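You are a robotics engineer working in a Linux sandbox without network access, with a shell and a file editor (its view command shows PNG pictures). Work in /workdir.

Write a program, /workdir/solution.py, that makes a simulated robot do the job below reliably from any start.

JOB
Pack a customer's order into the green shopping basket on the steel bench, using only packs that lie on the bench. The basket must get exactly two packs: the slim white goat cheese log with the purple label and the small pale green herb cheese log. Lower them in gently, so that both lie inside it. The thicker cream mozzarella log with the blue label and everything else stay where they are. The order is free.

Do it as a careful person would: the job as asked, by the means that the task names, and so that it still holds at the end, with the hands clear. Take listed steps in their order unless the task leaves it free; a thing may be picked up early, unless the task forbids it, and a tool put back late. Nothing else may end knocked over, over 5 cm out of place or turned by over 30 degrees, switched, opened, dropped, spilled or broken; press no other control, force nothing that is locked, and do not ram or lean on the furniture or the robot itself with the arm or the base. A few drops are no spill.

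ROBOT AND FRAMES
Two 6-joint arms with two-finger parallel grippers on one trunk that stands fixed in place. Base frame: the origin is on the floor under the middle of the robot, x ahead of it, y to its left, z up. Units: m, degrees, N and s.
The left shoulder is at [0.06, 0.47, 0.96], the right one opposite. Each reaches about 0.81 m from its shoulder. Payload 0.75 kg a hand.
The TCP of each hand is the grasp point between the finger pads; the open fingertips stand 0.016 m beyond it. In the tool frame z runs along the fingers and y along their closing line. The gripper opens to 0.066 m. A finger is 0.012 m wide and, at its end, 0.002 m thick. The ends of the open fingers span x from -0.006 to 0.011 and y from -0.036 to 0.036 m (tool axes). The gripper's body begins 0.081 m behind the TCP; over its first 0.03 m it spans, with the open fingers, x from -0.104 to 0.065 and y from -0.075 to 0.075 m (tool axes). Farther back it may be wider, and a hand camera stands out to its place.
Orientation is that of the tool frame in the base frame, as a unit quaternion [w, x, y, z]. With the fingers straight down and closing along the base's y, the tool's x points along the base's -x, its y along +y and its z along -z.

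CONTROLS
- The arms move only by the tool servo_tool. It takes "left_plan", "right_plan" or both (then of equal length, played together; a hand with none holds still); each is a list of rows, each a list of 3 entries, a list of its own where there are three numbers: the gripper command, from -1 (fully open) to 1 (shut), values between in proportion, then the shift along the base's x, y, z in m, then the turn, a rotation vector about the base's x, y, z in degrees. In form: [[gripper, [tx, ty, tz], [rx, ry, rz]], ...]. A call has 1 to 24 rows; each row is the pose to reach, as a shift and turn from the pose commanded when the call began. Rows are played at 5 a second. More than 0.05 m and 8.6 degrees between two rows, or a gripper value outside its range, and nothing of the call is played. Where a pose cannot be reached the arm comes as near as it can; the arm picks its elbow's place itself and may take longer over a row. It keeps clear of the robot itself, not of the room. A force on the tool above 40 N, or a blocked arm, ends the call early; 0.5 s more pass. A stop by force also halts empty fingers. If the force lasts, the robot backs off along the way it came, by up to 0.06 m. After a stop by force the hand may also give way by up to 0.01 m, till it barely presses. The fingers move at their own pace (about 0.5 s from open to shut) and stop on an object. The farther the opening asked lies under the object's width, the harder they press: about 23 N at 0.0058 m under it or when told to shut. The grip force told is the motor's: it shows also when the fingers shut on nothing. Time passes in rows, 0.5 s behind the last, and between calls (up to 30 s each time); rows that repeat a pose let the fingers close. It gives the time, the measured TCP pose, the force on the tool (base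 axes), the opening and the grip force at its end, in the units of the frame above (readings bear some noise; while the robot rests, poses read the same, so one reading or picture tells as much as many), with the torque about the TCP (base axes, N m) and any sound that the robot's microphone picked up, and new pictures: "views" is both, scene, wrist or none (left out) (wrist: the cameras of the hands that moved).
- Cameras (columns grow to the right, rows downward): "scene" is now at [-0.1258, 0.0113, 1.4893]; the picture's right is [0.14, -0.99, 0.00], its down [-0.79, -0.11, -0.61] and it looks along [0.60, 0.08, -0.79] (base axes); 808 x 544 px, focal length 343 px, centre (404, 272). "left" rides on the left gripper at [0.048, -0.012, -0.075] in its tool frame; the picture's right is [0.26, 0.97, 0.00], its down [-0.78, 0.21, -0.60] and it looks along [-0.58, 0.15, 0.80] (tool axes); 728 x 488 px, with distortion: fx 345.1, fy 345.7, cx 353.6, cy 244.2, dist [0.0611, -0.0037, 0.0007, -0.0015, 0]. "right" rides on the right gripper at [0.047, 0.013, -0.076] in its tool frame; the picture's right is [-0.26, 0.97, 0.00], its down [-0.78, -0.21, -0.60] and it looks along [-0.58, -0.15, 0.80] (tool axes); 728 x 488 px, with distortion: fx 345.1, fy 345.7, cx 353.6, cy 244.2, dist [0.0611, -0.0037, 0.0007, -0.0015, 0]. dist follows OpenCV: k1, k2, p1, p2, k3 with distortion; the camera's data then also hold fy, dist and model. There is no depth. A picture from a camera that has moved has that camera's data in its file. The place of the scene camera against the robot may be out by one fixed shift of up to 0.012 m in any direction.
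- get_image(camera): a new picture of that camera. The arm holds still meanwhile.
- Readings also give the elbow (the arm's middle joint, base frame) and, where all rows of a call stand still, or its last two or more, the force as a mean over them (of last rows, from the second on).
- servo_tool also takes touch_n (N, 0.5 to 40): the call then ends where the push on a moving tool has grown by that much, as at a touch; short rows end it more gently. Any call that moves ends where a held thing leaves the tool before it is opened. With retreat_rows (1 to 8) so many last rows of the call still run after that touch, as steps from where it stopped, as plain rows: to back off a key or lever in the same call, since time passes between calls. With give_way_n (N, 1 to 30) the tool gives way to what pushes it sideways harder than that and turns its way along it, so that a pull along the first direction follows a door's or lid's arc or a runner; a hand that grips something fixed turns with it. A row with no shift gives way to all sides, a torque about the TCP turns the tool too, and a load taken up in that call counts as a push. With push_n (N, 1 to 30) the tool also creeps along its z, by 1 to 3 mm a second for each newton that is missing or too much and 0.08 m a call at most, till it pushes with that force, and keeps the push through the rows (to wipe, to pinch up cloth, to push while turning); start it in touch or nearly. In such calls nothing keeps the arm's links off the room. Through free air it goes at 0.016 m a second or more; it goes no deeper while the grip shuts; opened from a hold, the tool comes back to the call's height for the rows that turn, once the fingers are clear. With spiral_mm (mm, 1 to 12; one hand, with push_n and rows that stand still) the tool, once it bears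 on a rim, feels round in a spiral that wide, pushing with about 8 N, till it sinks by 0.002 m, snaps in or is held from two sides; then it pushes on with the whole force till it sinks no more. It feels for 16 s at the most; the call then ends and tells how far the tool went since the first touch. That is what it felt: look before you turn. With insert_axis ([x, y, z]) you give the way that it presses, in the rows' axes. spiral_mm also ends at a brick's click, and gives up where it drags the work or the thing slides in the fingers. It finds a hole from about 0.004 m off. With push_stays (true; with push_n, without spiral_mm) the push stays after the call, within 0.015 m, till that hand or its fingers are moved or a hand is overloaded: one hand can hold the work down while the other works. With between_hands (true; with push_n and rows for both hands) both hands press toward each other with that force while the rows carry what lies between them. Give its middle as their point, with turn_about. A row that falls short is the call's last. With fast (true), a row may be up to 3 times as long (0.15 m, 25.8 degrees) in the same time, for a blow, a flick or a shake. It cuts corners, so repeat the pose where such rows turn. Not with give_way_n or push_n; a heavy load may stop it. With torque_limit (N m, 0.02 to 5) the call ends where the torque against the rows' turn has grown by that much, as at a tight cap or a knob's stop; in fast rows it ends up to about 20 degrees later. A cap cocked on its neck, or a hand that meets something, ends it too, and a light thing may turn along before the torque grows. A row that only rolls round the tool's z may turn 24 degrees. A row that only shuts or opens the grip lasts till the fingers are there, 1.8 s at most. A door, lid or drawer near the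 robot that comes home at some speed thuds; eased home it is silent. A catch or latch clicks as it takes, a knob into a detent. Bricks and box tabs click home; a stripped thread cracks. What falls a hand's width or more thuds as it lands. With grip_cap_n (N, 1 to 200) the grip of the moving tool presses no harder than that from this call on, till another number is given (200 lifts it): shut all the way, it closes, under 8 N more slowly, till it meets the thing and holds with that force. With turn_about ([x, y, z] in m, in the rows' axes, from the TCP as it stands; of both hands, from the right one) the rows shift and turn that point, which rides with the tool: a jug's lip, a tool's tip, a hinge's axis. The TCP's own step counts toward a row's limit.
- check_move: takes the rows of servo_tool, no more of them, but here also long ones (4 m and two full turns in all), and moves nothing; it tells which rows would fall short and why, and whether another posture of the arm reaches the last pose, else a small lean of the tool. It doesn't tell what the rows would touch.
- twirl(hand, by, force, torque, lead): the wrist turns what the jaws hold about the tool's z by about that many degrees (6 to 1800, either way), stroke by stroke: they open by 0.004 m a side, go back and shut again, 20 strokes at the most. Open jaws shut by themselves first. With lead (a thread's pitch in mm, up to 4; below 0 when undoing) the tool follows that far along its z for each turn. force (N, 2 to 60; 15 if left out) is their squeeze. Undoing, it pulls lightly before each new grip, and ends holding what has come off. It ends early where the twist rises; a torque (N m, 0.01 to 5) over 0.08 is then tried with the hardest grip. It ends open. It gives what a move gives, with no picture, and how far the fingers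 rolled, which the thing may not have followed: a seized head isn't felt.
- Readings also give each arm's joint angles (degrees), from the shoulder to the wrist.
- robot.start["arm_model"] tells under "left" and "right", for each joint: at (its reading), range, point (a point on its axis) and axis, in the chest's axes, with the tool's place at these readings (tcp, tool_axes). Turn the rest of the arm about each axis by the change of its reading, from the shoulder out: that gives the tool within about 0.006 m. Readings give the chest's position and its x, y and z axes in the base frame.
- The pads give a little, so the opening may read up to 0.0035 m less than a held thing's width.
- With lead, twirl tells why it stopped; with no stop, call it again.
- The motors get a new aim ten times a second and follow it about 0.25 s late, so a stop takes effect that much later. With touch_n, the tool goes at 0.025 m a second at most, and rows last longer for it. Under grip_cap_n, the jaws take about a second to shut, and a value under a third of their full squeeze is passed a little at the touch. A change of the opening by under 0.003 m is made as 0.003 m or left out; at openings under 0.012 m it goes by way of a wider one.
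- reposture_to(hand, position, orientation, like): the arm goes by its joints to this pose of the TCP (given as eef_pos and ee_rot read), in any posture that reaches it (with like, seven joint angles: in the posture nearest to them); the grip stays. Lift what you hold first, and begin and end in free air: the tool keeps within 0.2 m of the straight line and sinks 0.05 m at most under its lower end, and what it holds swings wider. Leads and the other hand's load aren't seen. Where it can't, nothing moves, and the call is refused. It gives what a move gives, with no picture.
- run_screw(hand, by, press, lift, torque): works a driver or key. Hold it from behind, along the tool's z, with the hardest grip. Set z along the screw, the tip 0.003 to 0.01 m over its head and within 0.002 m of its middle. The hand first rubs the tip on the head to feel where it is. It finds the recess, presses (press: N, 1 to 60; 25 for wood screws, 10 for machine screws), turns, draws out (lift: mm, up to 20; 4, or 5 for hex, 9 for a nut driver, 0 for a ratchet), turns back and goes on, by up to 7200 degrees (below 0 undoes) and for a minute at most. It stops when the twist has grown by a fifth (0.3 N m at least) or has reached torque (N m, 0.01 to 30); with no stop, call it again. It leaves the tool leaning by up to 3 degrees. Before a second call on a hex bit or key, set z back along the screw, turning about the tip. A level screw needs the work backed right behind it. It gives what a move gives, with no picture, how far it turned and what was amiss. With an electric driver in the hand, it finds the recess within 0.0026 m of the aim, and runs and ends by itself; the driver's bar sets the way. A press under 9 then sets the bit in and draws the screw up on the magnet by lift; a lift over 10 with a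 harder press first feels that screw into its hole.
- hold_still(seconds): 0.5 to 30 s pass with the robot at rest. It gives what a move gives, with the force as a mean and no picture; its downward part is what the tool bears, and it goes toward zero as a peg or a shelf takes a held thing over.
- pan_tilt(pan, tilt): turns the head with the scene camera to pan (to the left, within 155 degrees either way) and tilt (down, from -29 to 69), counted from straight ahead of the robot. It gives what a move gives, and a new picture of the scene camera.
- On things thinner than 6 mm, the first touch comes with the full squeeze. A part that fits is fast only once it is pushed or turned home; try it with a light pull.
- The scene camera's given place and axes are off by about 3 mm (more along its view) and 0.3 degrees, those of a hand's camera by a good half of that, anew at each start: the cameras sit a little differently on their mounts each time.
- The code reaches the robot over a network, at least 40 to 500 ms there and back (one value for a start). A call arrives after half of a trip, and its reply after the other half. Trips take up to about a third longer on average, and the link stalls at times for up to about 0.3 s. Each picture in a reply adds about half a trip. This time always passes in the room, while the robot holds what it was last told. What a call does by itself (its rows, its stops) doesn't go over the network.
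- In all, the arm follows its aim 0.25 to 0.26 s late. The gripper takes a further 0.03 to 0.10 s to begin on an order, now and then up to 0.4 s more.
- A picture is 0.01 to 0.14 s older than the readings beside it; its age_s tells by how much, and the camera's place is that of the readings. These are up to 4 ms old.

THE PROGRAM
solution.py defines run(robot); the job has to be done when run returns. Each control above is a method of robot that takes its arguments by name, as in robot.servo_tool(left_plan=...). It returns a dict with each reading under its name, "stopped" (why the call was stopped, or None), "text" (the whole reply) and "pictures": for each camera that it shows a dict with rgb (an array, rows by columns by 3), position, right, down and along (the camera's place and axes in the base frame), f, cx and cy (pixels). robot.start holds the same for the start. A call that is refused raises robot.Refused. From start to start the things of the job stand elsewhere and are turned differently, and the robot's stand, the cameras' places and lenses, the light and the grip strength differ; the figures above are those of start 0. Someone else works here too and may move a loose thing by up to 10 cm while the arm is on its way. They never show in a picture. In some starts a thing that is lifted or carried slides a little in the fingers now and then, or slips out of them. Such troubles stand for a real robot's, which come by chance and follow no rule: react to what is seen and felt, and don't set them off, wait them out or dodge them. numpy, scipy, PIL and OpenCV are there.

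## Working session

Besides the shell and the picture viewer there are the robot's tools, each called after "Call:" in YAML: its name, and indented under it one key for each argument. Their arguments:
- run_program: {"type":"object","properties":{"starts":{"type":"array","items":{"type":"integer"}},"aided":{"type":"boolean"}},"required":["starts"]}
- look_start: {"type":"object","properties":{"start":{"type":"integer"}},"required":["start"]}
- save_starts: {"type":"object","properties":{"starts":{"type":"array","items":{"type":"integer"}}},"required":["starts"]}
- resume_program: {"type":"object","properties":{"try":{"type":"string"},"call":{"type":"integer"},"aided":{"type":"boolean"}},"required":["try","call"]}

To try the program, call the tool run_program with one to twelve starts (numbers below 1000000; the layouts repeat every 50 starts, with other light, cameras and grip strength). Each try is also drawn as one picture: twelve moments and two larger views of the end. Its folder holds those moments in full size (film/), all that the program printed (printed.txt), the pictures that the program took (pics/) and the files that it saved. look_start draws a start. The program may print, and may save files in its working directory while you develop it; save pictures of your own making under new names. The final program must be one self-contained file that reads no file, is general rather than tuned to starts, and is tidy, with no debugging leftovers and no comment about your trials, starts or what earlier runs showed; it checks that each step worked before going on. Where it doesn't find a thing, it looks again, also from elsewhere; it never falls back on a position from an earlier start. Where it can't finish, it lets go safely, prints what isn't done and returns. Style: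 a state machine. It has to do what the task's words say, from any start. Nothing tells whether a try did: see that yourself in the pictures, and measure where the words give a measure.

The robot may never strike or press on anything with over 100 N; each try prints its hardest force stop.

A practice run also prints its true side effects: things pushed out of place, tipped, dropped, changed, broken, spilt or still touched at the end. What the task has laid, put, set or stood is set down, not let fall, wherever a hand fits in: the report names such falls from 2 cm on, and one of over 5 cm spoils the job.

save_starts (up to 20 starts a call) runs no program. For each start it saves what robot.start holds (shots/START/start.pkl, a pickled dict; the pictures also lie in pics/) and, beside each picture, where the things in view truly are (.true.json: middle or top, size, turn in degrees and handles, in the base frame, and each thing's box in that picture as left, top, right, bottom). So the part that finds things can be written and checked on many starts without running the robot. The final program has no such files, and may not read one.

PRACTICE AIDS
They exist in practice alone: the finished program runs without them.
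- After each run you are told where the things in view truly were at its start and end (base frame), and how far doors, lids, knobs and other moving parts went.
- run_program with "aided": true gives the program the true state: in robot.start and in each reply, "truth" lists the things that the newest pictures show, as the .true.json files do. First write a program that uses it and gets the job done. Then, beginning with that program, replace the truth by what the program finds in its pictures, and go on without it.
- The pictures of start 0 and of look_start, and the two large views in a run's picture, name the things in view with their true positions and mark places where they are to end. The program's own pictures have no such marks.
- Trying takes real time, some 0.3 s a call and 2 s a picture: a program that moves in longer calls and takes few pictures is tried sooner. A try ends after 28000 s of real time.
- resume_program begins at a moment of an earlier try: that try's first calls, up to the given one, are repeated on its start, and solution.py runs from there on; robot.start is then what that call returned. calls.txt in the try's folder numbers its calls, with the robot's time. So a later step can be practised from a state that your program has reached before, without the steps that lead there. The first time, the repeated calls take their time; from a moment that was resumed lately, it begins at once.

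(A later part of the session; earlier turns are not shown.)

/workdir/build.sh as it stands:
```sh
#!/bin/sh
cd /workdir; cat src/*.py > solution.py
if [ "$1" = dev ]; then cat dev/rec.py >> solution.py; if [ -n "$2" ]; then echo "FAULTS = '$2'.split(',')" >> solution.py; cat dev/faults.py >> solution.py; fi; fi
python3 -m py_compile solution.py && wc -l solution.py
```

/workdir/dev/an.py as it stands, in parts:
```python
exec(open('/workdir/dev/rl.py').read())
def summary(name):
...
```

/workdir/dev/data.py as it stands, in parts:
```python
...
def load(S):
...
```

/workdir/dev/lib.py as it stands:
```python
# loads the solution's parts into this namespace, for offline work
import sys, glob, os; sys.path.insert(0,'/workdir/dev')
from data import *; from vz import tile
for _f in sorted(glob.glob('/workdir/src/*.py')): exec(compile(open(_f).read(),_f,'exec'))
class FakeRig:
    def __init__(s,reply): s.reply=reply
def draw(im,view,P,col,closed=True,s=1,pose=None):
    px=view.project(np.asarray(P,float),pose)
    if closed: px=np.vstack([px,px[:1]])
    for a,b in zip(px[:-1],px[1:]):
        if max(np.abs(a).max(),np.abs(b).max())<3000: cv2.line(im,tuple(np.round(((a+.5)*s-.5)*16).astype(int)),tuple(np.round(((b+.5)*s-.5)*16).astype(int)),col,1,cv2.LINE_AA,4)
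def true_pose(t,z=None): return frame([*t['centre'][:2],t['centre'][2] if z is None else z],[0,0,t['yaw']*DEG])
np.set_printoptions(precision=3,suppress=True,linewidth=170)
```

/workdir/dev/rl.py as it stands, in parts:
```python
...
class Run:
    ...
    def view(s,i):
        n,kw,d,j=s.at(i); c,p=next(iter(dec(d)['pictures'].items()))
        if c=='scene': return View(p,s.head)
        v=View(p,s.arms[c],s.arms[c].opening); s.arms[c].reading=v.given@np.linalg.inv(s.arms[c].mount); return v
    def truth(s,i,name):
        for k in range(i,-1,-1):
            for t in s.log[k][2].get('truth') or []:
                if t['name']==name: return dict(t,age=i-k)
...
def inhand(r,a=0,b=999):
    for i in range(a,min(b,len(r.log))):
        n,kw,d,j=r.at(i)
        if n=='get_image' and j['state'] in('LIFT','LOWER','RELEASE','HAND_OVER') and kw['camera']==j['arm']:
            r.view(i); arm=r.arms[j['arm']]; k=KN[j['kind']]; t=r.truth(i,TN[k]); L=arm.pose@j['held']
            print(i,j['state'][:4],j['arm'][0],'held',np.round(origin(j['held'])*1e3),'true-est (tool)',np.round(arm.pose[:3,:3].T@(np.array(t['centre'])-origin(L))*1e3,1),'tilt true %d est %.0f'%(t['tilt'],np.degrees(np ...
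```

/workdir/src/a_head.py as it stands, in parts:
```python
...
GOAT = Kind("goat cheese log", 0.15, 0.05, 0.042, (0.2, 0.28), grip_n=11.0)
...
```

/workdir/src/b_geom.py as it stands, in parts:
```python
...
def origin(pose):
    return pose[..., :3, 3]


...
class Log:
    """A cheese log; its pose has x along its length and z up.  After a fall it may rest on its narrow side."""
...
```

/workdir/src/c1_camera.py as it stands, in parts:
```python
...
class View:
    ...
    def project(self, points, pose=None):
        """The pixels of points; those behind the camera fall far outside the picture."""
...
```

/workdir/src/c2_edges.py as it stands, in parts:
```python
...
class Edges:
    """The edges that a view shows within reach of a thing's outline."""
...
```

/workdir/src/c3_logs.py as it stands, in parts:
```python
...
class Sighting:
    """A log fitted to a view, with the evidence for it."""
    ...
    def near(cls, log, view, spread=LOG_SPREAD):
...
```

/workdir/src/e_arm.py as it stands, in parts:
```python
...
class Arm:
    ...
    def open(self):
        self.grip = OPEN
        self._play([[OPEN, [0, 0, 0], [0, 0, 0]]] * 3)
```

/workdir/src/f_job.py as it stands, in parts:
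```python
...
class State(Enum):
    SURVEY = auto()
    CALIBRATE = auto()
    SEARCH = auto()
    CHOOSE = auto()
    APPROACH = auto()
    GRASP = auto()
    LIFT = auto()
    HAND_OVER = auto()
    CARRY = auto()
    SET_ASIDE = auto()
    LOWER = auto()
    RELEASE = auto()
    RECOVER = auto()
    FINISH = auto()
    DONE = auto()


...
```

View /workdir/pics/m46.png

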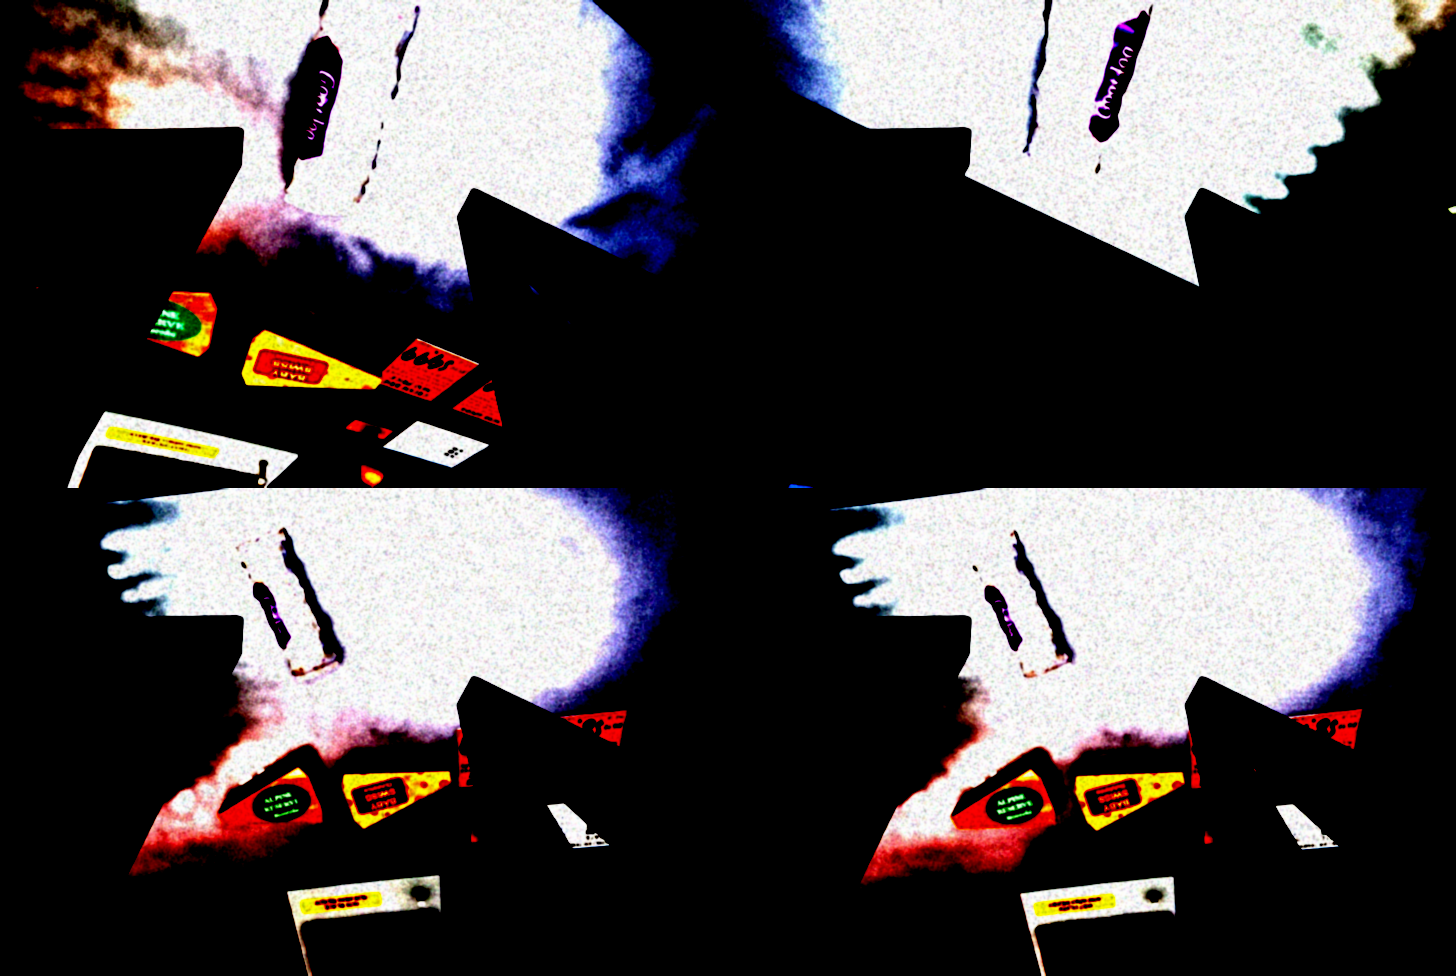

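Call:
save_starts:
  starts: [1020,1021,1022,1023,1024,1025,1026,1027,1028,1029,1030,1031,1032,1033,1034,1035,1036,1037,1038,1039]

```text
shots/1020: start.pkl, pics/000_scene.true.json, pics/000_right.true.json, pics/000_left.true.json
shots/1021: start.pkl, pics/000_scene.true.json, pics/000_right.true.json, pics/000_left.true.json
shots/1022: start.pkl, pics/000_scene.true.json, pics/000_right.true.json, pics/000_left.true.json
shots/1023: start.pkl, pics/000_scene.true.json, pics/000_right.true.json, pics/000_left.true.json
shots/1024: start.pkl, pics/000_scene.true.json, pics/000_right.true.json, pics/000_left.true.json
shots/1025: start.pkl, pics/000_scene.true.json, pics/000_right.true.json, pics/000_left.true.json
shots/1026: start.pkl, pics/000_scene.true.json, pics/000_right.true.json, pics/000_left.true.json
shots/1027: start.pkl, pics/000_scene.true.json, pics/000_right.true.json, pics/000_left.true.json
shots/1028: start.pkl, pics/000_scene.true.json, pics/000_right.true.json, pics/000_left.true.json
shots/1029: start.pkl, pics/000_scene.true.json, pics/000_right.true.json, pics/000_left.true.json
shots/1030: start.pkl, pics/000_scene.true.json, pics/000_right.true.json, pics/000_left.true.json
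shots/1031: start.pkl, pics/000_scene.true.json, pics/000_right.true.json, pics/000_left.true.json
shots/1032: start.pkl, pics/000_scene.true.json, pics/000_right.true.json, pics/000_left.true.json
shots/1033: start.pkl, pics/000_scene.true.json, pics/000_right.true.json, pics/000_left.true.json
shots/1034: start.pkl, pics/000_scene.true.json, pics/000_right.true.json, pics/000_left.true.json
shots/1035: start.pkl, pics/000_scene.true.json, pics/000_right.true.json, pics/000_left.true.json
shots/1036: start.pkl, pics/000_scene.true.json, pics/000_right.true.json, pics/000_left.true.json
shots/1037: start.pkl, pics/000_scene.true.json, pics/000_right.true.json, pics/000_left.true.json
shots/1038: start.pkl, pics/000_scene.true.json, pics/000_right.true.json, pics/000_left.true.json
shots/1039: start.pkl, pics/000_scene.true.json, pics/000_right.true.json, pics/000_left.true.json
```

Call:
save_starts:
  starts: [1040,1041,1042,1043,1044,1045,1046,1047,1048,1049,1050,1051,1052,1053,1054,1055,1056,1057,1058,1059]

```text
shots/1040: start.pkl, pics/000_scene.true.json, pics/000_right.true.json, pics/000_left.true.json
shots/1041: start.pkl, pics/000_scene.true.json, pics/000_right.true.json, pics/000_left.true.json
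shots/1042: start.pkl, pics/000_scene.true.json, pics/000_right.true.json, pics/000_left.true.json
shots/1043: start.pkl, pics/000_scene.true.json, pics/000_right.true.json, pics/000_left.true.json
shots/1044: start.pkl, pics/000_scene.true.json, pics/000_right.true.json, pics/000_left.true.json
shots/1045: start.pkl, pics/000_scene.true.json, pics/000_right.true.json, pics/000_left.true.json
shots/1046: start.pkl, pics/000_scene.true.json, pics/000_right.true.json, pics/000_left.true.json
shots/1047: start.pkl, pics/000_scene.true.json, pics/000_right.true.json, pics/000_left.true.json
shots/1048: start.pkl, pics/000_scene.true.json, pics/000_right.true.json, pics/000_left.true.json
shots/1049: start.pkl, pics/000_scene.true.json, pics/000_right.true.json, pics/000_left.true.json
shots/1050: start.pkl, pics/000_scene.true.json, pics/000_right.true.json, pics/000_left.true.json
shots/1051: start.pkl, pics/000_scene.true.json, pics/000_right.true.json, pics/000_left.true.json
shots/1052: start.pkl, pics/000_scene.true.json, pics/000_right.true.json, pics/000_left.true.json
shots/1053: start.pkl, pics/000_scene.true.json, pics/000_right.true.json, pics/000_left.true.json
shots/1054: start.pkl, pics/000_scene.true.json, pics/000_right.true.json, pics/000_left.true.json
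shots/1055: start.pkl, pics/000_scene.true.json, pics/000_right.true.json, pics/000_left.true.json
shots/1056: start.pkl, pics/000_scene.true.json, pics/000_right.true.json, pics/000_left.true.json
shots/1057: start.pkl, pics/000_scene.true.json, pics/000_right.true.json, pics/000_left.true.json
shots/1058: start.pkl, pics/000_scene.true.json, pics/000_right.true.json, pics/000_left.true.json
shots/1059: start.pkl, pics/000_scene.true.json, pics/000_right.true.json, pics/000_left.true.json
```

Call:
save_starts:
  starts: [1060,1061,1062,1063,1064,1065,1066,1067,1068,1069,1070,1071,1072,1073,1074,1075,1076,1077,1078,1079]

```text
shots/1060: start.pkl, pics/000_scene.true.json, pics/000_right.true.json, pics/000_left.true.json
shots/1061: start.pkl, pics/000_scene.true.json, pics/000_right.true.json, pics/000_left.true.json
shots/1062: start.pkl, pics/000_scene.true.json, pics/000_right.true.json, pics/000_left.true.json
shots/1063: start.pkl, pics/000_scene.true.json, pics/000_right.true.json, pics/000_left.true.json
shots/1064: start.pkl, pics/000_scene.true.json, pics/000_right.true.json, pics/000_left.true.json
shots/1065: start.pkl, pics/000_scene.true.json, pics/000_right.true.json, pics/000_left.true.json
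shots/1066: start.pkl, pics/000_scene.true.json, pics/000_right.true.json, pics/000_left.true.json
shots/1067: start.pkl, pics/000_scene.true.json, pics/000_right.true.json, pics/000_left.true.json
shots/1068: start.pkl, pics/000_scene.true.json, pics/000_right.true.json, pics/000_left.true.json
shots/1069: start.pkl, pics/000_scene.true.json, pics/000_right.true.json, pics/000_left.true.json
shots/1070: start.pkl, pics/000_scene.true.json, pics/000_right.true.json, pics/000_left.true.json
shots/1071: start.pkl, pics/000_scene.true.json, pics/000_right.true.json, pics/000_left.true.json
shots/1072: start.pkl, pics/000_scene.true.json, pics/000_right.true.json, pics/000_left.true.json
shots/1073: start.pkl, pics/000_scene.true.json, pics/000_right.true.json, pics/000_left.true.json
shots/1074: start.pkl, pics/000_scene.true.json, pics/000_right.true.json, pics/000_left.true.json
shots/1075: start.pkl, pics/000_scene.true.json, pics/000_right.true.json, pics/000_left.true.json
shots/1076: start.pkl, pics/000_scene.true.json, pics/000_right.true.json, pics/000_left.true.json
shots/1077: start.pkl, pics/000_scene.true.json, pics/000_right.true.json, pics/000_left.true.json
shots/1078: start.pkl, pics/000_scene.true.json, pics/000_right.true.json, pics/000_left.true.json
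shots/1079: start.pkl, pics/000_scene.true.json, pics/000_right.true.json, pics/000_left.true.json
```

Call:
save_starts:
  starts: [1080,1081,1082,1083,1084,1085,1086,1087,1088,1089,1090,1091,1092,1093,1094,1095,1096,1097,1098,1099]

```text
shots/1080: start.pkl, pics/000_scene.true.json, pics/000_right.true.json, pics/000_left.true.json
shots/1081: start.pkl, pics/000_scene.true.json, pics/000_right.true.json, pics/000_left.true.json
shots/1082: start.pkl, pics/000_scene.true.json, pics/000_right.true.json, pics/000_left.true.json
shots/1083: start.pkl, pics/000_scene.true.json, pics/000_right.true.json, pics/000_left.true.json
shots/1084: start.pkl, pics/000_scene.true.json, pics/000_right.true.json, pics/000_left.true.json
shots/1085: start.pkl, pics/000_scene.true.json, pics/000_right.true.json, pics/000_left.true.json
shots/1086: start.pkl, pics/000_scene.true.json, pics/000_right.true.json, pics/000_left.true.json
shots/1087: start.pkl, pics/000_scene.true.json, pics/000_right.true.json, pics/000_left.true.json
shots/1088: start.pkl, pics/000_scene.true.json, pics/000_right.true.json, pics/000_left.true.json
shots/1089: start.pkl, pics/000_scene.true.json, pics/000_right.true.json, pics/000_left.true.json
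shots/1090: start.pkl, pics/000_scene.true.json, pics/000_right.true.json, pics/000_left.true.json
shots/1091: start.pkl, pics/000_scene.true.json, pics/000_right.true.json, pics/000_left.true.json
shots/1092: start.pkl, pics/000_scene.true.json, pics/000_right.true.json, pics/000_left.true.json
shots/1093: start.pkl, pics/000_scene.true.json, pics/000_right.true.json, pics/000_left.true.json
shots/1094: start.pkl, pics/000_scene.true.json, pics/000_right.true.json, pics/000_left.true.json
shots/1095: start.pkl, pics/000_scene.true.json, pics/000_right.true.json, pics/000_left.true.json
shots/1096: start.pkl, pics/000_scene.true.json, pics/000_right.true.json, pics/000_left.true.json
shots/1097: start.pkl, pics/000_scene.true.json, pics/000_right.true.json, pics/000_left.true.json
shots/1098: start.pkl, pics/000_scene.true.json, pics/000_right.true.json, pics/000_left.true.json
shots/1099: start.pkl, pics/000_scene.true.json, pics/000_right.true.json, pics/000_left.true.json
```

Call:
save_starts:
  starts: [1100,1101,1102,1103,1104,1105,1106,1107,1108,1109,1110,1111,1112,1113,1114,1115,1116,1117,1118,1119]

```text
shots/1100: start.pkl, pics/000_scene.true.json, pics/000_right.true.json, pics/000_left.true.json
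shots/1101: start.pkl, pics/000_scene.true.json, pics/000_right.true.json, pics/000_left.true.json
shots/1102: start.pkl, pics/000_scene.true.json, pics/000_right.true.json, pics/000_left.true.json
shots/1103: start.pkl, pics/000_scene.true.json, pics/000_right.true.json, pics/000_left.true.json
shots/1104: start.pkl, pics/000_scene.true.json, pics/000_right.true.json, pics/000_left.true.json
shots/1105: start.pkl, pics/000_scene.true.json, pics/000_right.true.json, pics/000_left.true.json
shots/1106: start.pkl, pics/000_scene.true.json, pics/000_right.true.json, pics/000_left.true.json
shots/1107: start.pkl, pics/000_scene.true.json, pics/000_right.true.json, pics/000_left.true.json
shots/1108: start.pkl, pics/000_scene.true.json, pics/000_right.true.json, pics/000_left.true.json
shots/1109: start.pkl, pics/000_scene.true.json, pics/000_right.true.json, pics/000_left.true.json
shots/1110: start.pkl, pics/000_scene.true.json, pics/000_right.true.json, pics/000_left.true.json
shots/1111: start.pkl, pics/000_scene.true.json, pics/000_right.true.json, pics/000_left.true.json
shots/1112: start.pkl, pics/000_scene.true.json, pics/000_right.true.json, pics/000_left.true.json
shots/1113: start.pkl, pics/000_scene.true.json, pics/000_right.true.json, pics/000_left.true.json
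shots/1114: start.pkl, pics/000_scene.true.json, pics/000_right.true.json, pics/000_left.true.json
shots/1115: start.pkl, pics/000_scene.true.json, pics/000_right.true.json, pics/000_left.true.json
shots/1116: start.pkl, pics/000_scene.true.json, pics/000_right.true.json, pics/000_left.true.json
shots/1117: start.pkl, pics/000_scene.true.json, pics/000_right.true.json, pics/000_left.true.json
shots/1118: start.pkl, pics/000_scene.true.json, pics/000_right.true.json, pics/000_left.true.json
shots/1119: start.pkl, pics/000_scene.true.json, pics/000_right.true.json, pics/000_left.true.json
```

Call:
save_starts:
  starts: [1120,1121,1122,1123,1124,1125,1126,1127,1128,1129,1130,1131,1132,1133,1134,1135,1136,1137,1138,1139]

```text
shots/1120: start.pkl, pics/000_scene.true.json, pics/000_right.true.json, pics/000_left.true.json
shots/1121: start.pkl, pics/000_scene.true.json, pics/000_right.true.json, pics/000_left.true.json
shots/1122: start.pkl, pics/000_scene.true.json, pics/000_right.true.json, pics/000_left.true.json
shots/1123: start.pkl, pics/000_scene.true.json, pics/000_right.true.json, pics/000_left.true.json
shots/1124: start.pkl, pics/000_scene.true.json, pics/000_right.true.json, pics/000_left.true.json
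shots/1125: start.pkl, pics/000_scene.true.json, pics/000_right.true.json, pics/000_left.true.json
shots/1126: start.pkl, pics/000_scene.true.json, pics/000_right.true.json, pics/000_left.true.json
shots/1127: start.pkl, pics/000_scene.true.json, pics/000_right.true.json, pics/000_left.true.json
shots/1128: start.pkl, pics/000_scene.true.json, pics/000_right.true.json, pics/000_left.true.json
shots/1129: start.pkl, pics/000_scene.true.json, pics/000_right.true.json, pics/000_left.true.json
shots/1130: start.pkl, pics/000_scene.true.json, pics/000_right.true.json, pics/000_left.true.json
shots/1131: start.pkl, pics/000_scene.true.json, pics/000_right.true.json, pics/000_left.true.json
shots/1132: start.pkl, pics/000_scene.true.json, pics/000_right.true.json, pics/000_left.true.json
shots/1133: start.pkl, pics/000_scene.true.json, pics/000_right.true.json, pics/000_left.true.json
shots/1134: start.pkl, pics/000_scene.true.json, pics/000_right.true.json, pics/000_left.true.json
shots/1135: start.pkl, pics/000_scene.true.json, pics/000_right.true.json, pics/000_left.true.json
shots/1136: start.pkl, pics/000_scene.true.json, pics/000_right.true.json, pics/000_left.true.json
shots/1137: start.pkl, pics/000_scene.true.json, pics/000_right.true.json, pics/000_left.true.json
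shots/1138: start.pkl, pics/000_scene.true.json, pics/000_right.true.json, pics/000_left.true.json
shots/1139: start.pkl, pics/000_scene.true.json, pics/000_right.true.json, pics/000_left.true.json
```

```bash
cd /workdir && cat > dev/expo2.py <<'E'
import cv2,numpy as np,glob,os,json
out=[]
for d in glob.glob('/workdir/shots/*'):
    for c,name in(('left','goat log pack'),('right','herb log pack')):
        t=[t for t in json.load(open(d+f'/pics/000_{c}.true.json'))['things'] if t['name']==name and 'box' in t]
        im=cv2.imread(d+f'/pics/000_{c}.png'); g=im.min(-1)>=246
        if not t: out.append((c,os.path.basename(d),-1,g.mean(),im[:1,:1])); continue
        l,tp,r,b=t[0]['box']; l,tp=max(l-15,0),max(tp-15,0)
        out.append((c,os.path.basename(d),g[tp:b+15,l:r+15].mean(),g.mean(),im[max(tp-10,0):max(tp-10,0)+200,max((l+r)//2-130,0):max((l+r)//2-130,0)+260]))
for c in'left','right':
    o=sorted((x for x in out if x[0]==c),key=lambda x:-x[2])
    print(c,len(o),'no box',sum(x[2]<0 for x in o),' '.join('%s:%.2f/%.2f'%x[1:4] for x in o[:14]))
    print('  whole',' '.join('%s:%.2f/%.2f'%x[1:4] for x in sorted(o,key=lambda x:-x[3])[:10]))
    if c=='left':
        ims=[cv2.putText(cv2.resize(x[4],(260,200)),x[1],(5,18),0,0.6,(0,0,255),2) for x in o[:12]]
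        cv2.imwrite('/workdir/pics/expo.png',np.vstack([np.hstack(ims[:6]),np.hstack(ims[6:])]))
E
python3 dev/expo2.py
```

```text
left 160 no box 4 1126:0.43/0.09 1105:0.40/0.16 1076:0.24/0.05 1011:0.23/0.13 1050:0.21/0.05 1120:0.20/0.11 1000:0.16/0.04 1063:0.15/0.15 1026:0.14/0.02 1094:0.11/0.07 1001:0.11/0.10 1071:0.10/0.08 1110:0.08/0.09 1100:0.08/0.02
  whole 1105:0.40/0.16 1063:0.15/0.15 1011:0.23/0.13 1120:0.20/0.11 1013:0.02/0.11 1001:0.11/0.10 1122:0.04/0.09 1126:0.43/0.09 1110:0.08/0.09 1071:0.10/0.08
right 160 no box 0 1047:0.49/0.13 1087:0.17/0.05 9:0.17/0.12 1082:0.15/0.14 1037:0.14/0.04 1085:0.11/0.12 14:0.09/0.03 1114:0.04/0.01 1067:0.03/0.10 1121:0.03/0.05 1132:0.02/0.07 1118:0.02/0.00 1133:0.02/0.09 1018:0.02/0.00
  whole 1082:0.15/0.14 1047:0.49/0.13 1085:0.11/0.12 9:0.17/0.12 1033:0.01/0.11 1067:0.03/0.10 1133:0.02/0.09 1105:0.02/0.08 1088:0.00/0.07 1132:0.02/0.07
```

View /workdir/pics/expo.png

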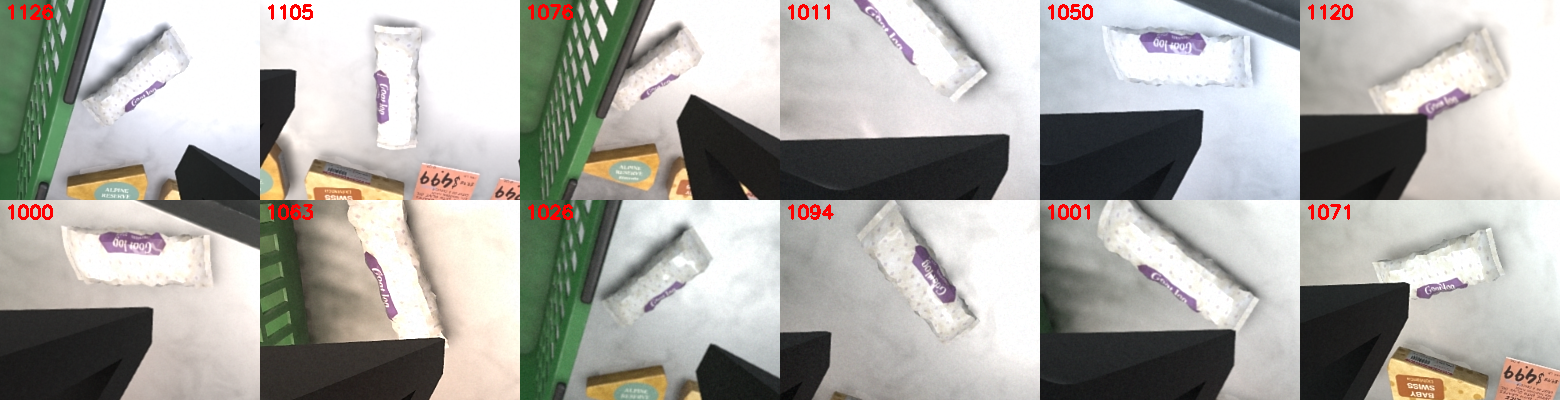

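```bash
cd /workdir && cp solution.py old/solution_final1.py && ./build.sh dev
```

```text
1519 solution.py
```

Call:
run_program:
  starts: [46,1105,1126,1047]
  aided: true

```text
start 46: the program ran to its end; ended at 676 s after 310 calls; force stops 0; side effects: goat log pack was dropped, not set down; goat log pack was let fall 14 cm into its place; picture: runs/034_start46/film.png
truly, at the start (base frame, m): goat log pack middle [0.394, 0.293, 0.821], turned 15.0 degrees; shopping basket middle [0.454, -0.028, 0.915], turned 178.0 degrees; herb log pack middle [0.35, -0.361, 0.821], turned 45.0 degrees; mozzarella log pack middle [0.44, -0.49, 0.825], turned 0.0 degrees; tub lid middle [0.62, -0.43, 0.851], turned -90.0 degrees; tub lid middle [0.63, -0.56, 0.86], turned -80.0 degrees
truly, at the end (base frame, m): goat log pack middle [0.405, 0.242, 0.821], turned -31.0 degrees; shopping basket middle [0.454, -0.028, 0.915], turned 178.0 degrees; herb log pack middle [0.487, -0.04, 0.825], turned 12.0 degrees; mozzarella log pack middle [0.44, -0.49, 0.825], turned 0.0 degrees
truly, parts that move: shopping basket right handle turns from 90 (shut) to -12 (open) degrees: 90 at the start, 90 to 90 on the way, 90 at the end; shopping basket left handle turns from 90 (shut) to -12 (open) degrees: 90 at the start, 90 to 90 on the way, 90 at the end; sealer switch turns from -22 (shut) to 22 (open) degrees: -22 at the start, -22 to -22 on the way, -22 at the end; deli scale tare button slides from 0 (shut) to 2 (open) mm: -0 at the start, -0 to -0 on the way, -0 at the end; print button slides from 0 (shut) to 3 (open) mm: -0 at the start, -0 to -0 on the way, -0 at the end; printer switch turns from -22 (shut) to 22 (open) degrees: -22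 at the start, -22 to -22 on the way, -22 at the end
[102] the goat cheese log isn't where it was
[126] the goat cheese log isn't where it was
[174] a move stopped in row 6 (left hand): the held thing left the tool; the commanded pose is now the measured one
[211] the goat cheese log isn't where it was
[261] a move stopped in row 9 (left hand): the held thing left the tool; the commanded pose is now the measured one
Not done: the goat cheese log isn't seen in the basket.
appr64 rele92 appr100 reco103 appr124 reco127 appr160 reco175 appr209 reco212 appr245 reco262 fini311 t=674

start 1105: the program ran to its end; ended at 225 s after 117 calls; force stops 0; side effects: none; picture: runs/034_start1105/film.png
truly, at the start (base frame, m): goat log pack middle [0.415, 0.471, 0.821], turned 10.0 degrees; shopping basket middle [0.451, 0.021, 0.915], turned 2.0 degrees; herb log pack middle [0.383, -0.269, 0.821], turned -11.0 degrees; mozzarella log pack middle [0.39, -0.44, 0.825], turned 0.0 degrees; tub lid middle [0.58, -0.51, 0.86], turned -80.0 degrees; tub lid middle [0.57, -0.38, 0.851], turned -90.0 degrees; grated parmesan tub middle [0.58, -0.51, 0.831], turned -80.0 degrees; herb feta tub middle [0.57, -0.38, 0.826], turned -90.0 degrees; tub lid middle [0.57, -0.65, 0.858], turned -90.0 degrees; fresh cut baby swiss wedge middle [0.578, 0.441, 0.818], turned -80.0 degrees; tub lid middle [0.575, -0.25, 0.885], turned -90.0 degrees
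truly, at the end (base frame, m): goat log pack middle [0.447, 0.026, 0.825], turned -89.0 degrees; shopping basket middle [0.451, 0.021, 0.915], turned 2.0 degrees; herb log pack middle [0.366, -0.01, 0.825], turned 91.0 degrees; mozzarella log pack middle [0.39, -0.44, 0.825], turned 0.0 degrees
truly, parts that move: shopping basket left handle turns from 90 (shut) to -12 (open) degrees: 90 at the start, 90 to 90 on the way, 90 at the end; shopping basket right handle turns from 90 (shut) to -12 (open) degrees: 90 at the start, 90 to 90 on the way, 90 at the end; sealer switch turns from -22 (shut) to 22 (open) degrees: -22 at the start, -22 to -22 on the way, -22 at the end; deli scale tare button slides from 0 (shut) to 2 (open) mm: -0 at the start, -0 to -0 on the way, -0 at the end; printer lid turns from 0 (shut) to 80 (open) degrees: -0 at the start, -0 to -0 on the way, -0 at the end
appr46 rele74 appr82 rele110 fini118 t=223

start 1126: the program ran to its end; ended at 389 s after 187 calls; force stops 0; side effects: none; picture: runs/034_start1126/film.png
truly, at the start (base frame, m): goat log pack middle [0.393, 0.303, 0.821], turned 145.0 degrees; shopping basket middle [0.387, 0.058, 0.915], turned -2.0 degrees; herb log pack middle [0.283, -0.206, 0.821], turned 175.0 degrees; shopping basket left handle middle [0.225, 0.065, 1.034], turned to 90.0 degrees (shut 90.0, open -12.0); shopping basket right handle middle [0.549, 0.053, 1.034], turned to 90.0 degrees (shut 90.0, open -12.0); mozzarella log pack middle [0.39, -0.39, 0.825], turned 0.0 degrees; tub lid middle [0.58, -0.46, 0.86], turned -80.0 degrees; tub lid middle [0.57, -0.6, 0.858], turned -90.0 degrees; tub lid middle [0.57, -0.33, 0.851], turned -90.0 degrees; grated parmesan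 tub middle [0.58, -0.46, 0.831], turned -80.0 degrees; mixed olive tub middle [0.57, -0.6, 0.83], turned -90.0 degrees; herb feta tub middle [0.57, -0.33, 0.826], turned -90.0 degrees
truly, at the end (base frame, m): goat log pack middle [0.428, 0.055, 0.825], turned -131.0 degrees; shopping basket middle [0.387, 0.058, 0.915], turned -2.0 degrees; herb log pack middle [0.294, 0.042, 0.825], turned -149.0 degrees; mozzarella log pack middle [0.39, -0.39, 0.825], turned 0.0 degrees
truly, parts that move: shopping basket left handle turns from 90 (shut) to -12 (open) degrees: 90 at the start, 90 to 90 on the way, 90 at the end; shopping basket right handle turns from 90 (shut) to -12 (open) degrees: 90 at the start, 90 to 90 on the way, 90 at the end; sealer switch turns from -22 (shut) to 22 (open) degrees: -22 at the start, -22 to -22 on the way, -22 at the end; deli scale tare button slides from 0 (shut) to 2 (open) mm: -0 at the start, -0 to -0 on the way, -0 at the end; printer switch turns from -22 (shut) to 22 (open) degrees: -22 at the start, -22 to -22 on the way, -22 at the end; print button slides from 0 (shut) to 3 (open) mm: -0 at the start, -0 to -0 on the way, -0 at the end
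[53] the herb cheese log isn't under the hand
[113] a move stopped in row 6 (left hand): the held thing left the tool; the commanded pose is now the measured one
[138] a move stopped in row 6 (left hand): the held thing left the tool; the commanded pose is now the measured one
appr49 reco54 appr63 rele91 appr99 reco114 appr124 reco139 appr152 rele180 fini188 t=387

start 1047: the program ran to its end; ended at 479 s after 245 calls; force stops 0; side effects: none; picture: runs/034_start1047/film.png
truly, at the start (base frame, m): goat log pack middle [0.363, 0.235, 0.821], turned -122.0 degrees; shopping basket middle [0.42, -0.07, 0.915], turned -90.0 degrees; herb log pack middle [0.357, -0.356, 0.821], turned 173.0 degrees; shopping basket right handle middle [0.421, -0.232, 1.034], turned to 90.0 degrees (shut 90.0, open -12.0); shopping basket left handle middle [0.421, 0.092, 1.034], turned to 90.0 degrees (shut 90.0, open -12.0); spare price tag middle [0.56, 0.47, 0.801], turned -90.0 degrees
truly, at the end (base frame, m): goat log pack middle [0.406, 0.02, 0.825], turned -178.0 degrees; shopping basket middle [0.42, -0.07, 0.915], turned -90.0 degrees; herb log pack middle [0.408, -0.144, 0.825], turned -86.0 degrees; mozzarella log pack middle [0.39, -0.54, 0.825], turned 0.0 degrees; shopping basket right handle middle [0.421, -0.232, 1.034], turned to 90.0 degrees (shut 90.0, open -12.0)
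truly, parts that move: shopping basket right handle turns from 90 (shut) to -12 (open) degrees: 90 at the start, 90 to 90 on the way, 90 at the end; shopping basket left handle turns from 90 (shut) to -12 (open) degrees: 90 at the start, 90 to 90 on the way, 90 at the end; deli scale tare button slides from 0 (shut) to 2 (open) mm: -0 at the start, -0 to -0 on the way, -0 at the end; sealer switch turns from -22 (shut) to 22 (open) degrees: -22 at the start, -22 to -22 on the way, -22 at the end; print button slides from 0 (shut) to 3 (open) mm: -0 at the start, -0 to -0 on the way, -0 at the end; printer switch turns from -22 (shut) to 22 (open) degrees: -22 at the start, -22 to -22 on the way, -22 at the end
[50] the herb cheese log isn't under the hand
[74] a move stopped in row 6 (right hand): the held thing left the tool; the commanded pose is now the measured one
[102] a move stopped in row 6 (right hand): the held thing left the tool; the commanded pose is now the measured one
[171] a move stopped in row 6 (left hand): the held thing left the tool; the commanded pose is now the measured one
[196] a move stopped in row 6 (left hand): the held thing left the tool; the commanded pose is now the measured one
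appr46 reco51 appr60 reco75 appr88 reco103 appr119 rele147 appr155 reco172 appr182 reco197 appr210 rele238 fini246 t=477
```

```bash
cd /workdir && ./build.sh && cmp solution.py old/solution_final1.py && ls runs/*/log.pkl | wc -l && ls runs/*/log.pkl | cut -d/ -f2 | cut -d_ -f1 | uniq -c | tr '\n' ' '
```

```text
1479 solution.py
87
      1 002       2 003       1 004       1 005       1 006       4 007       8 008       1 009       2 010       2 011       2 012      10 013       4 014       1 015      12 016       2 017       2 018      12 019       1 020       1 021       1 022      12 023       4 034 
```

```bash
cd /workdir && cat > dev/g1.py <<'E'
exec(open('/workdir/dev/rl.py').read())
r=Run('034_start46'); ims=[]
for i,(n,kw,d) in enumerate(r.log):
    if n=='get_image' and kw['camera']=='left' and kw['_job']['state'] in('SEARCH','APPROACH','GRASP') and i>93:
        v=r.view(i); t=r.truth(i,TN[GOAT]); P=true_pose(t); px=v.project(origin(P)[None])[0]
        if not (0<px[0]<728 and 0<px[1]<488): continue
        s=Sighting.near(Log(GOAT,P),v); e=Edges(v,s.log,0.005)
        x,y=e.points[:,0]/(GOAT.length/2-0.004),e.points[:,1]
        sides=[x>1,x<-1,(abs(x)<1)&(y>0),(abs(x)<1)&(y<0)]
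        print(i,kw['_job']['state'][:4],'age',t['age'],'tilt',t['tilt'],'err',np.round((origin(s.log.pose)-origin(P))*1e3),'out %.2f pale %.2f own %.3f for %.3f rate %.2f'%(s.outline,s.pale,s.own,s.foreign,s.rating),[('%d:%.2f'%(m.sum(),e.strength[m].mean() if m.any() else 0)) for m in sides])
        if i>262:
            im=np.pad(v.rgb,((130,130),(130,130),(0,0)))[int(px[1]):int(px[1])+260,int(px[0]):int(px[0])+260,::-1].copy(); cv2.putText(im,str(i),(5,18),0,0.6,(0,0,255),2); ims.append(im)
cv2.imwrite('/workdir/pics/g1.png',np.hstack(ims[:7]))
E
python3 dev/g1.py
```

```text
102 APPR age 0 tilt 0 err [-0.  1.  0.] out 0.00 pale 0.82 own 0.139 for 0.001 rate -0.30 ['12:0.00', '0:0.00', '24:0.43', '21:0.54']
109 SEAR age 0 tilt 0 err [-8. -1.  0.] out 0.00 pale 0.90 own 0.061 for 0.001 rate -0.30 ['11:0.34', '11:0.00', '29:0.55', '29:0.50']
115 SEAR age 0 tilt 0 err [-8.  1.  0.] out 0.00 pale 0.92 own 0.042 for 0.002 rate -0.30 ['11:0.45', '12:0.00', '28:0.55', '29:0.43']
121 SEAR age 0 tilt 0 err [-3.  1.  0.] out 0.42 pale 0.88 own 0.077 for 0.001 rate 0.12 ['4:0.34', '11:0.43', '27:0.55', '29:0.51']
126 APPR age 0 tilt 0 err [ 0.  1. -0.] out 0.00 pale 0.87 own 0.105 for 0.000 rate -0.30 ['0:0.00', '12:0.00', '19:0.56', '22:0.55']
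133 SEAR age 0 tilt 0 err [-8. -0.  0.] out 0.00 pale 0.89 own 0.066 for 0.000 rate -0.30 ['11:0.41', '11:0.00', '29:0.57', '29:0.53']
139 SEAR age 0 tilt 0 err [-3.  2.  0.] out 0.14 pale 0.92 own 0.048 for 0.000 rate -0.16 ['11:0.30', '12:0.00', '28:0.56', '29:0.50']
145 SEAR age 0 tilt 0 err [-0.  1. -0.] out 0.13 pale 0.89 own 0.073 for 0.001 rate -0.17 ['3:0.00', '11:0.01', '26:0.28', '29:0.44']
157 SEAR age 0 tilt 0 err [1. 3. 0.] out 0.43 pale 0.91 own 0.058 for 0.000 rate 0.13 ['11:0.59', '2:0.00', '16:0.55', '29:0.40']
162 APPR age 0 tilt 0 err [-3.  0.  0.] out 0.46 pale 0.83 own 0.127 for 0.005 rate 0.16 ['12:0.64', '0:0.00', '17:0.46', '13:0.59']
164 GRAS age 0 tilt 0 err [1. 1. 0.] out 0.39 pale 0.85 own 0.125 for 0.002 rate 0.09 ['2:0.65', '0:0.00', '30:0.64', '28:0.58']
167 GRAS age 0 tilt 0 err [2. 1. 0.] out 0.38 pale 0.85 own 0.123 for 0.001 rate 0.08 ['2:0.39', '0:0.00', '26:0.55', '33:0.61']
173 GRAS age 0 tilt 0 err [-0.  2.  0.] out 0.35 pale 0.91 own 0.071 for 0.001 rate 0.05 ['0:0.00', '0:0.00', '21:0.55', '16:0.46']
182 SEAR age 0 tilt 0 err [-8. -0.  0.] out 0.00 pale 0.90 own 0.059 for 0.003 rate -0.30 ['11:0.34', '11:0.00', '29:0.52', '29:0.51']
188 SEAR age 0 tilt 0 err [-8.  1.  0.] out 0.00 pale 0.93 own 0.042 for 0.001 rate -0.30 ['11:0.47', '12:0.00', '28:0.55', '29:0.43']
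194 SEAR age 0 tilt 0 err [-1.  2.  0.] out 0.06 pale 0.88 own 0.076 for 0.004 rate -0.24 ['8:0.01', '11:0.01', '28:0.49', '29:0.47']
206 SEAR age 0 tilt 0 err [1. 3. 0.] out 0.45 pale 0.90 own 0.067 for 0.004 rate 0.15 ['11:0.64', '1:0.00', '14:0.58', '29:0.44']
211 APPR age 0 tilt 0 err [-1.  2.  0.] out 0.00 pale 0.82 own 0.142 for 0.003 rate -0.30 ['12:0.00', '0:0.00', '23:0.32', '20:0.55']
218 SEAR age 0 tilt 0 err [-8. -0.  0.] out 0.00 pale 0.91 own 0.063 for 0.000 rate -0.30 ['11:0.19', '11:0.00', '29:0.49', '29:0.49']
224 SEAR age 0 tilt 0 err [-8.  1.  0.] out 0.00 pale 0.92 own 0.042 for 0.000 rate -0.30 ['11:0.49', '12:0.00', '28:0.57', '28:0.41']
230 SEAR age 0 tilt 0 err [-1.  2.  0.] out 0.00 pale 0.89 own 0.074 for 0.000 rate -0.30 ['9:0.00', '11:0.00', '29:0.32', '29:0.46']
242 SEAR age 0 tilt 0 err [1. 4. 0.] out 0.44 pale 0.89 own 0.068 for 0.004 rate 0.14 ['11:0.60', '1:0.18', '14:0.53', '29:0.46']
247 APPR age 0 tilt 0 err [-8. -1.  0.] out 0.31 pale 0.89 own 0.083 for 0.002 rate 0.01 ['0:0.00', '12:0.16', '22:0.50', '25:0.47']
249 GRAS age 0 tilt 0 err [-2.  1. -0.] out 0.43 pale 0.90 own 0.081 for 0.001 rate 0.13 ['0:0.00', '12:0.44', '21:0.65', '25:0.46']
252 GRAS age 0 tilt 0 err [-1.  1. -0.] out 0.42 pale 0.90 own 0.079 for 0.000 rate 0.12 ['0:0.00', '5:0.44', '25:0.59', '29:0.48']
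258 GRAS age 0 tilt 0 err [-3.  0. -0.] out 0.37 pale 0.95 own 0.039 for 0.000 rate 0.07 ['0:0.00', '2:0.09', '20:0.51', '21:0.57']
269 SEAR age 0 tilt 0 err [-3.  0. -0.] out 0.21 pale 0.89 own 0.066 for 0.001 rate -0.09 ['11:0.55', '11:0.01', '29:0.57', '29:0.52']
275 SEAR age 0 tilt 0 err [4. 0. 0.] out 0.34 pale 0.97 own 0.014 for 0.000 rate 0.00 ['3:0.04', '11:0.48', '29:0.46', '8:0.25']
281 SEAR age 0 tilt 0 err [-2.  0.  0.] out 0.05 pale 0.89 own 0.069 for 0.003 rate -0.25 ['12:0.09', '11:0.00', '29:0.26', '28:0.55']
293 SEAR age 0 tilt 0 err [3. 2. 0.] out 0.32 pale 0.92 own 0.030 for 0.000 rate 0.02 ['0:0.00', '5:0.23', '16:0.54', '12:0.33']
299 SEAR age 0 tilt 0 err [-4.  1. -0.] out 0.29 pale 0.91 own 0.056 for 0.000 rate -0.01 ['0:0.00', '11:0.40', '1:0.46', '12:0.29']
308 SEAR age 0 tilt 0 err [ 1. -3. -0.] out 0.12 pale 0.02 own 0.000 for 0.000 rate -0.88 ['11:0.04', '0:0.00', '7:0.23', '7:0.10']
```

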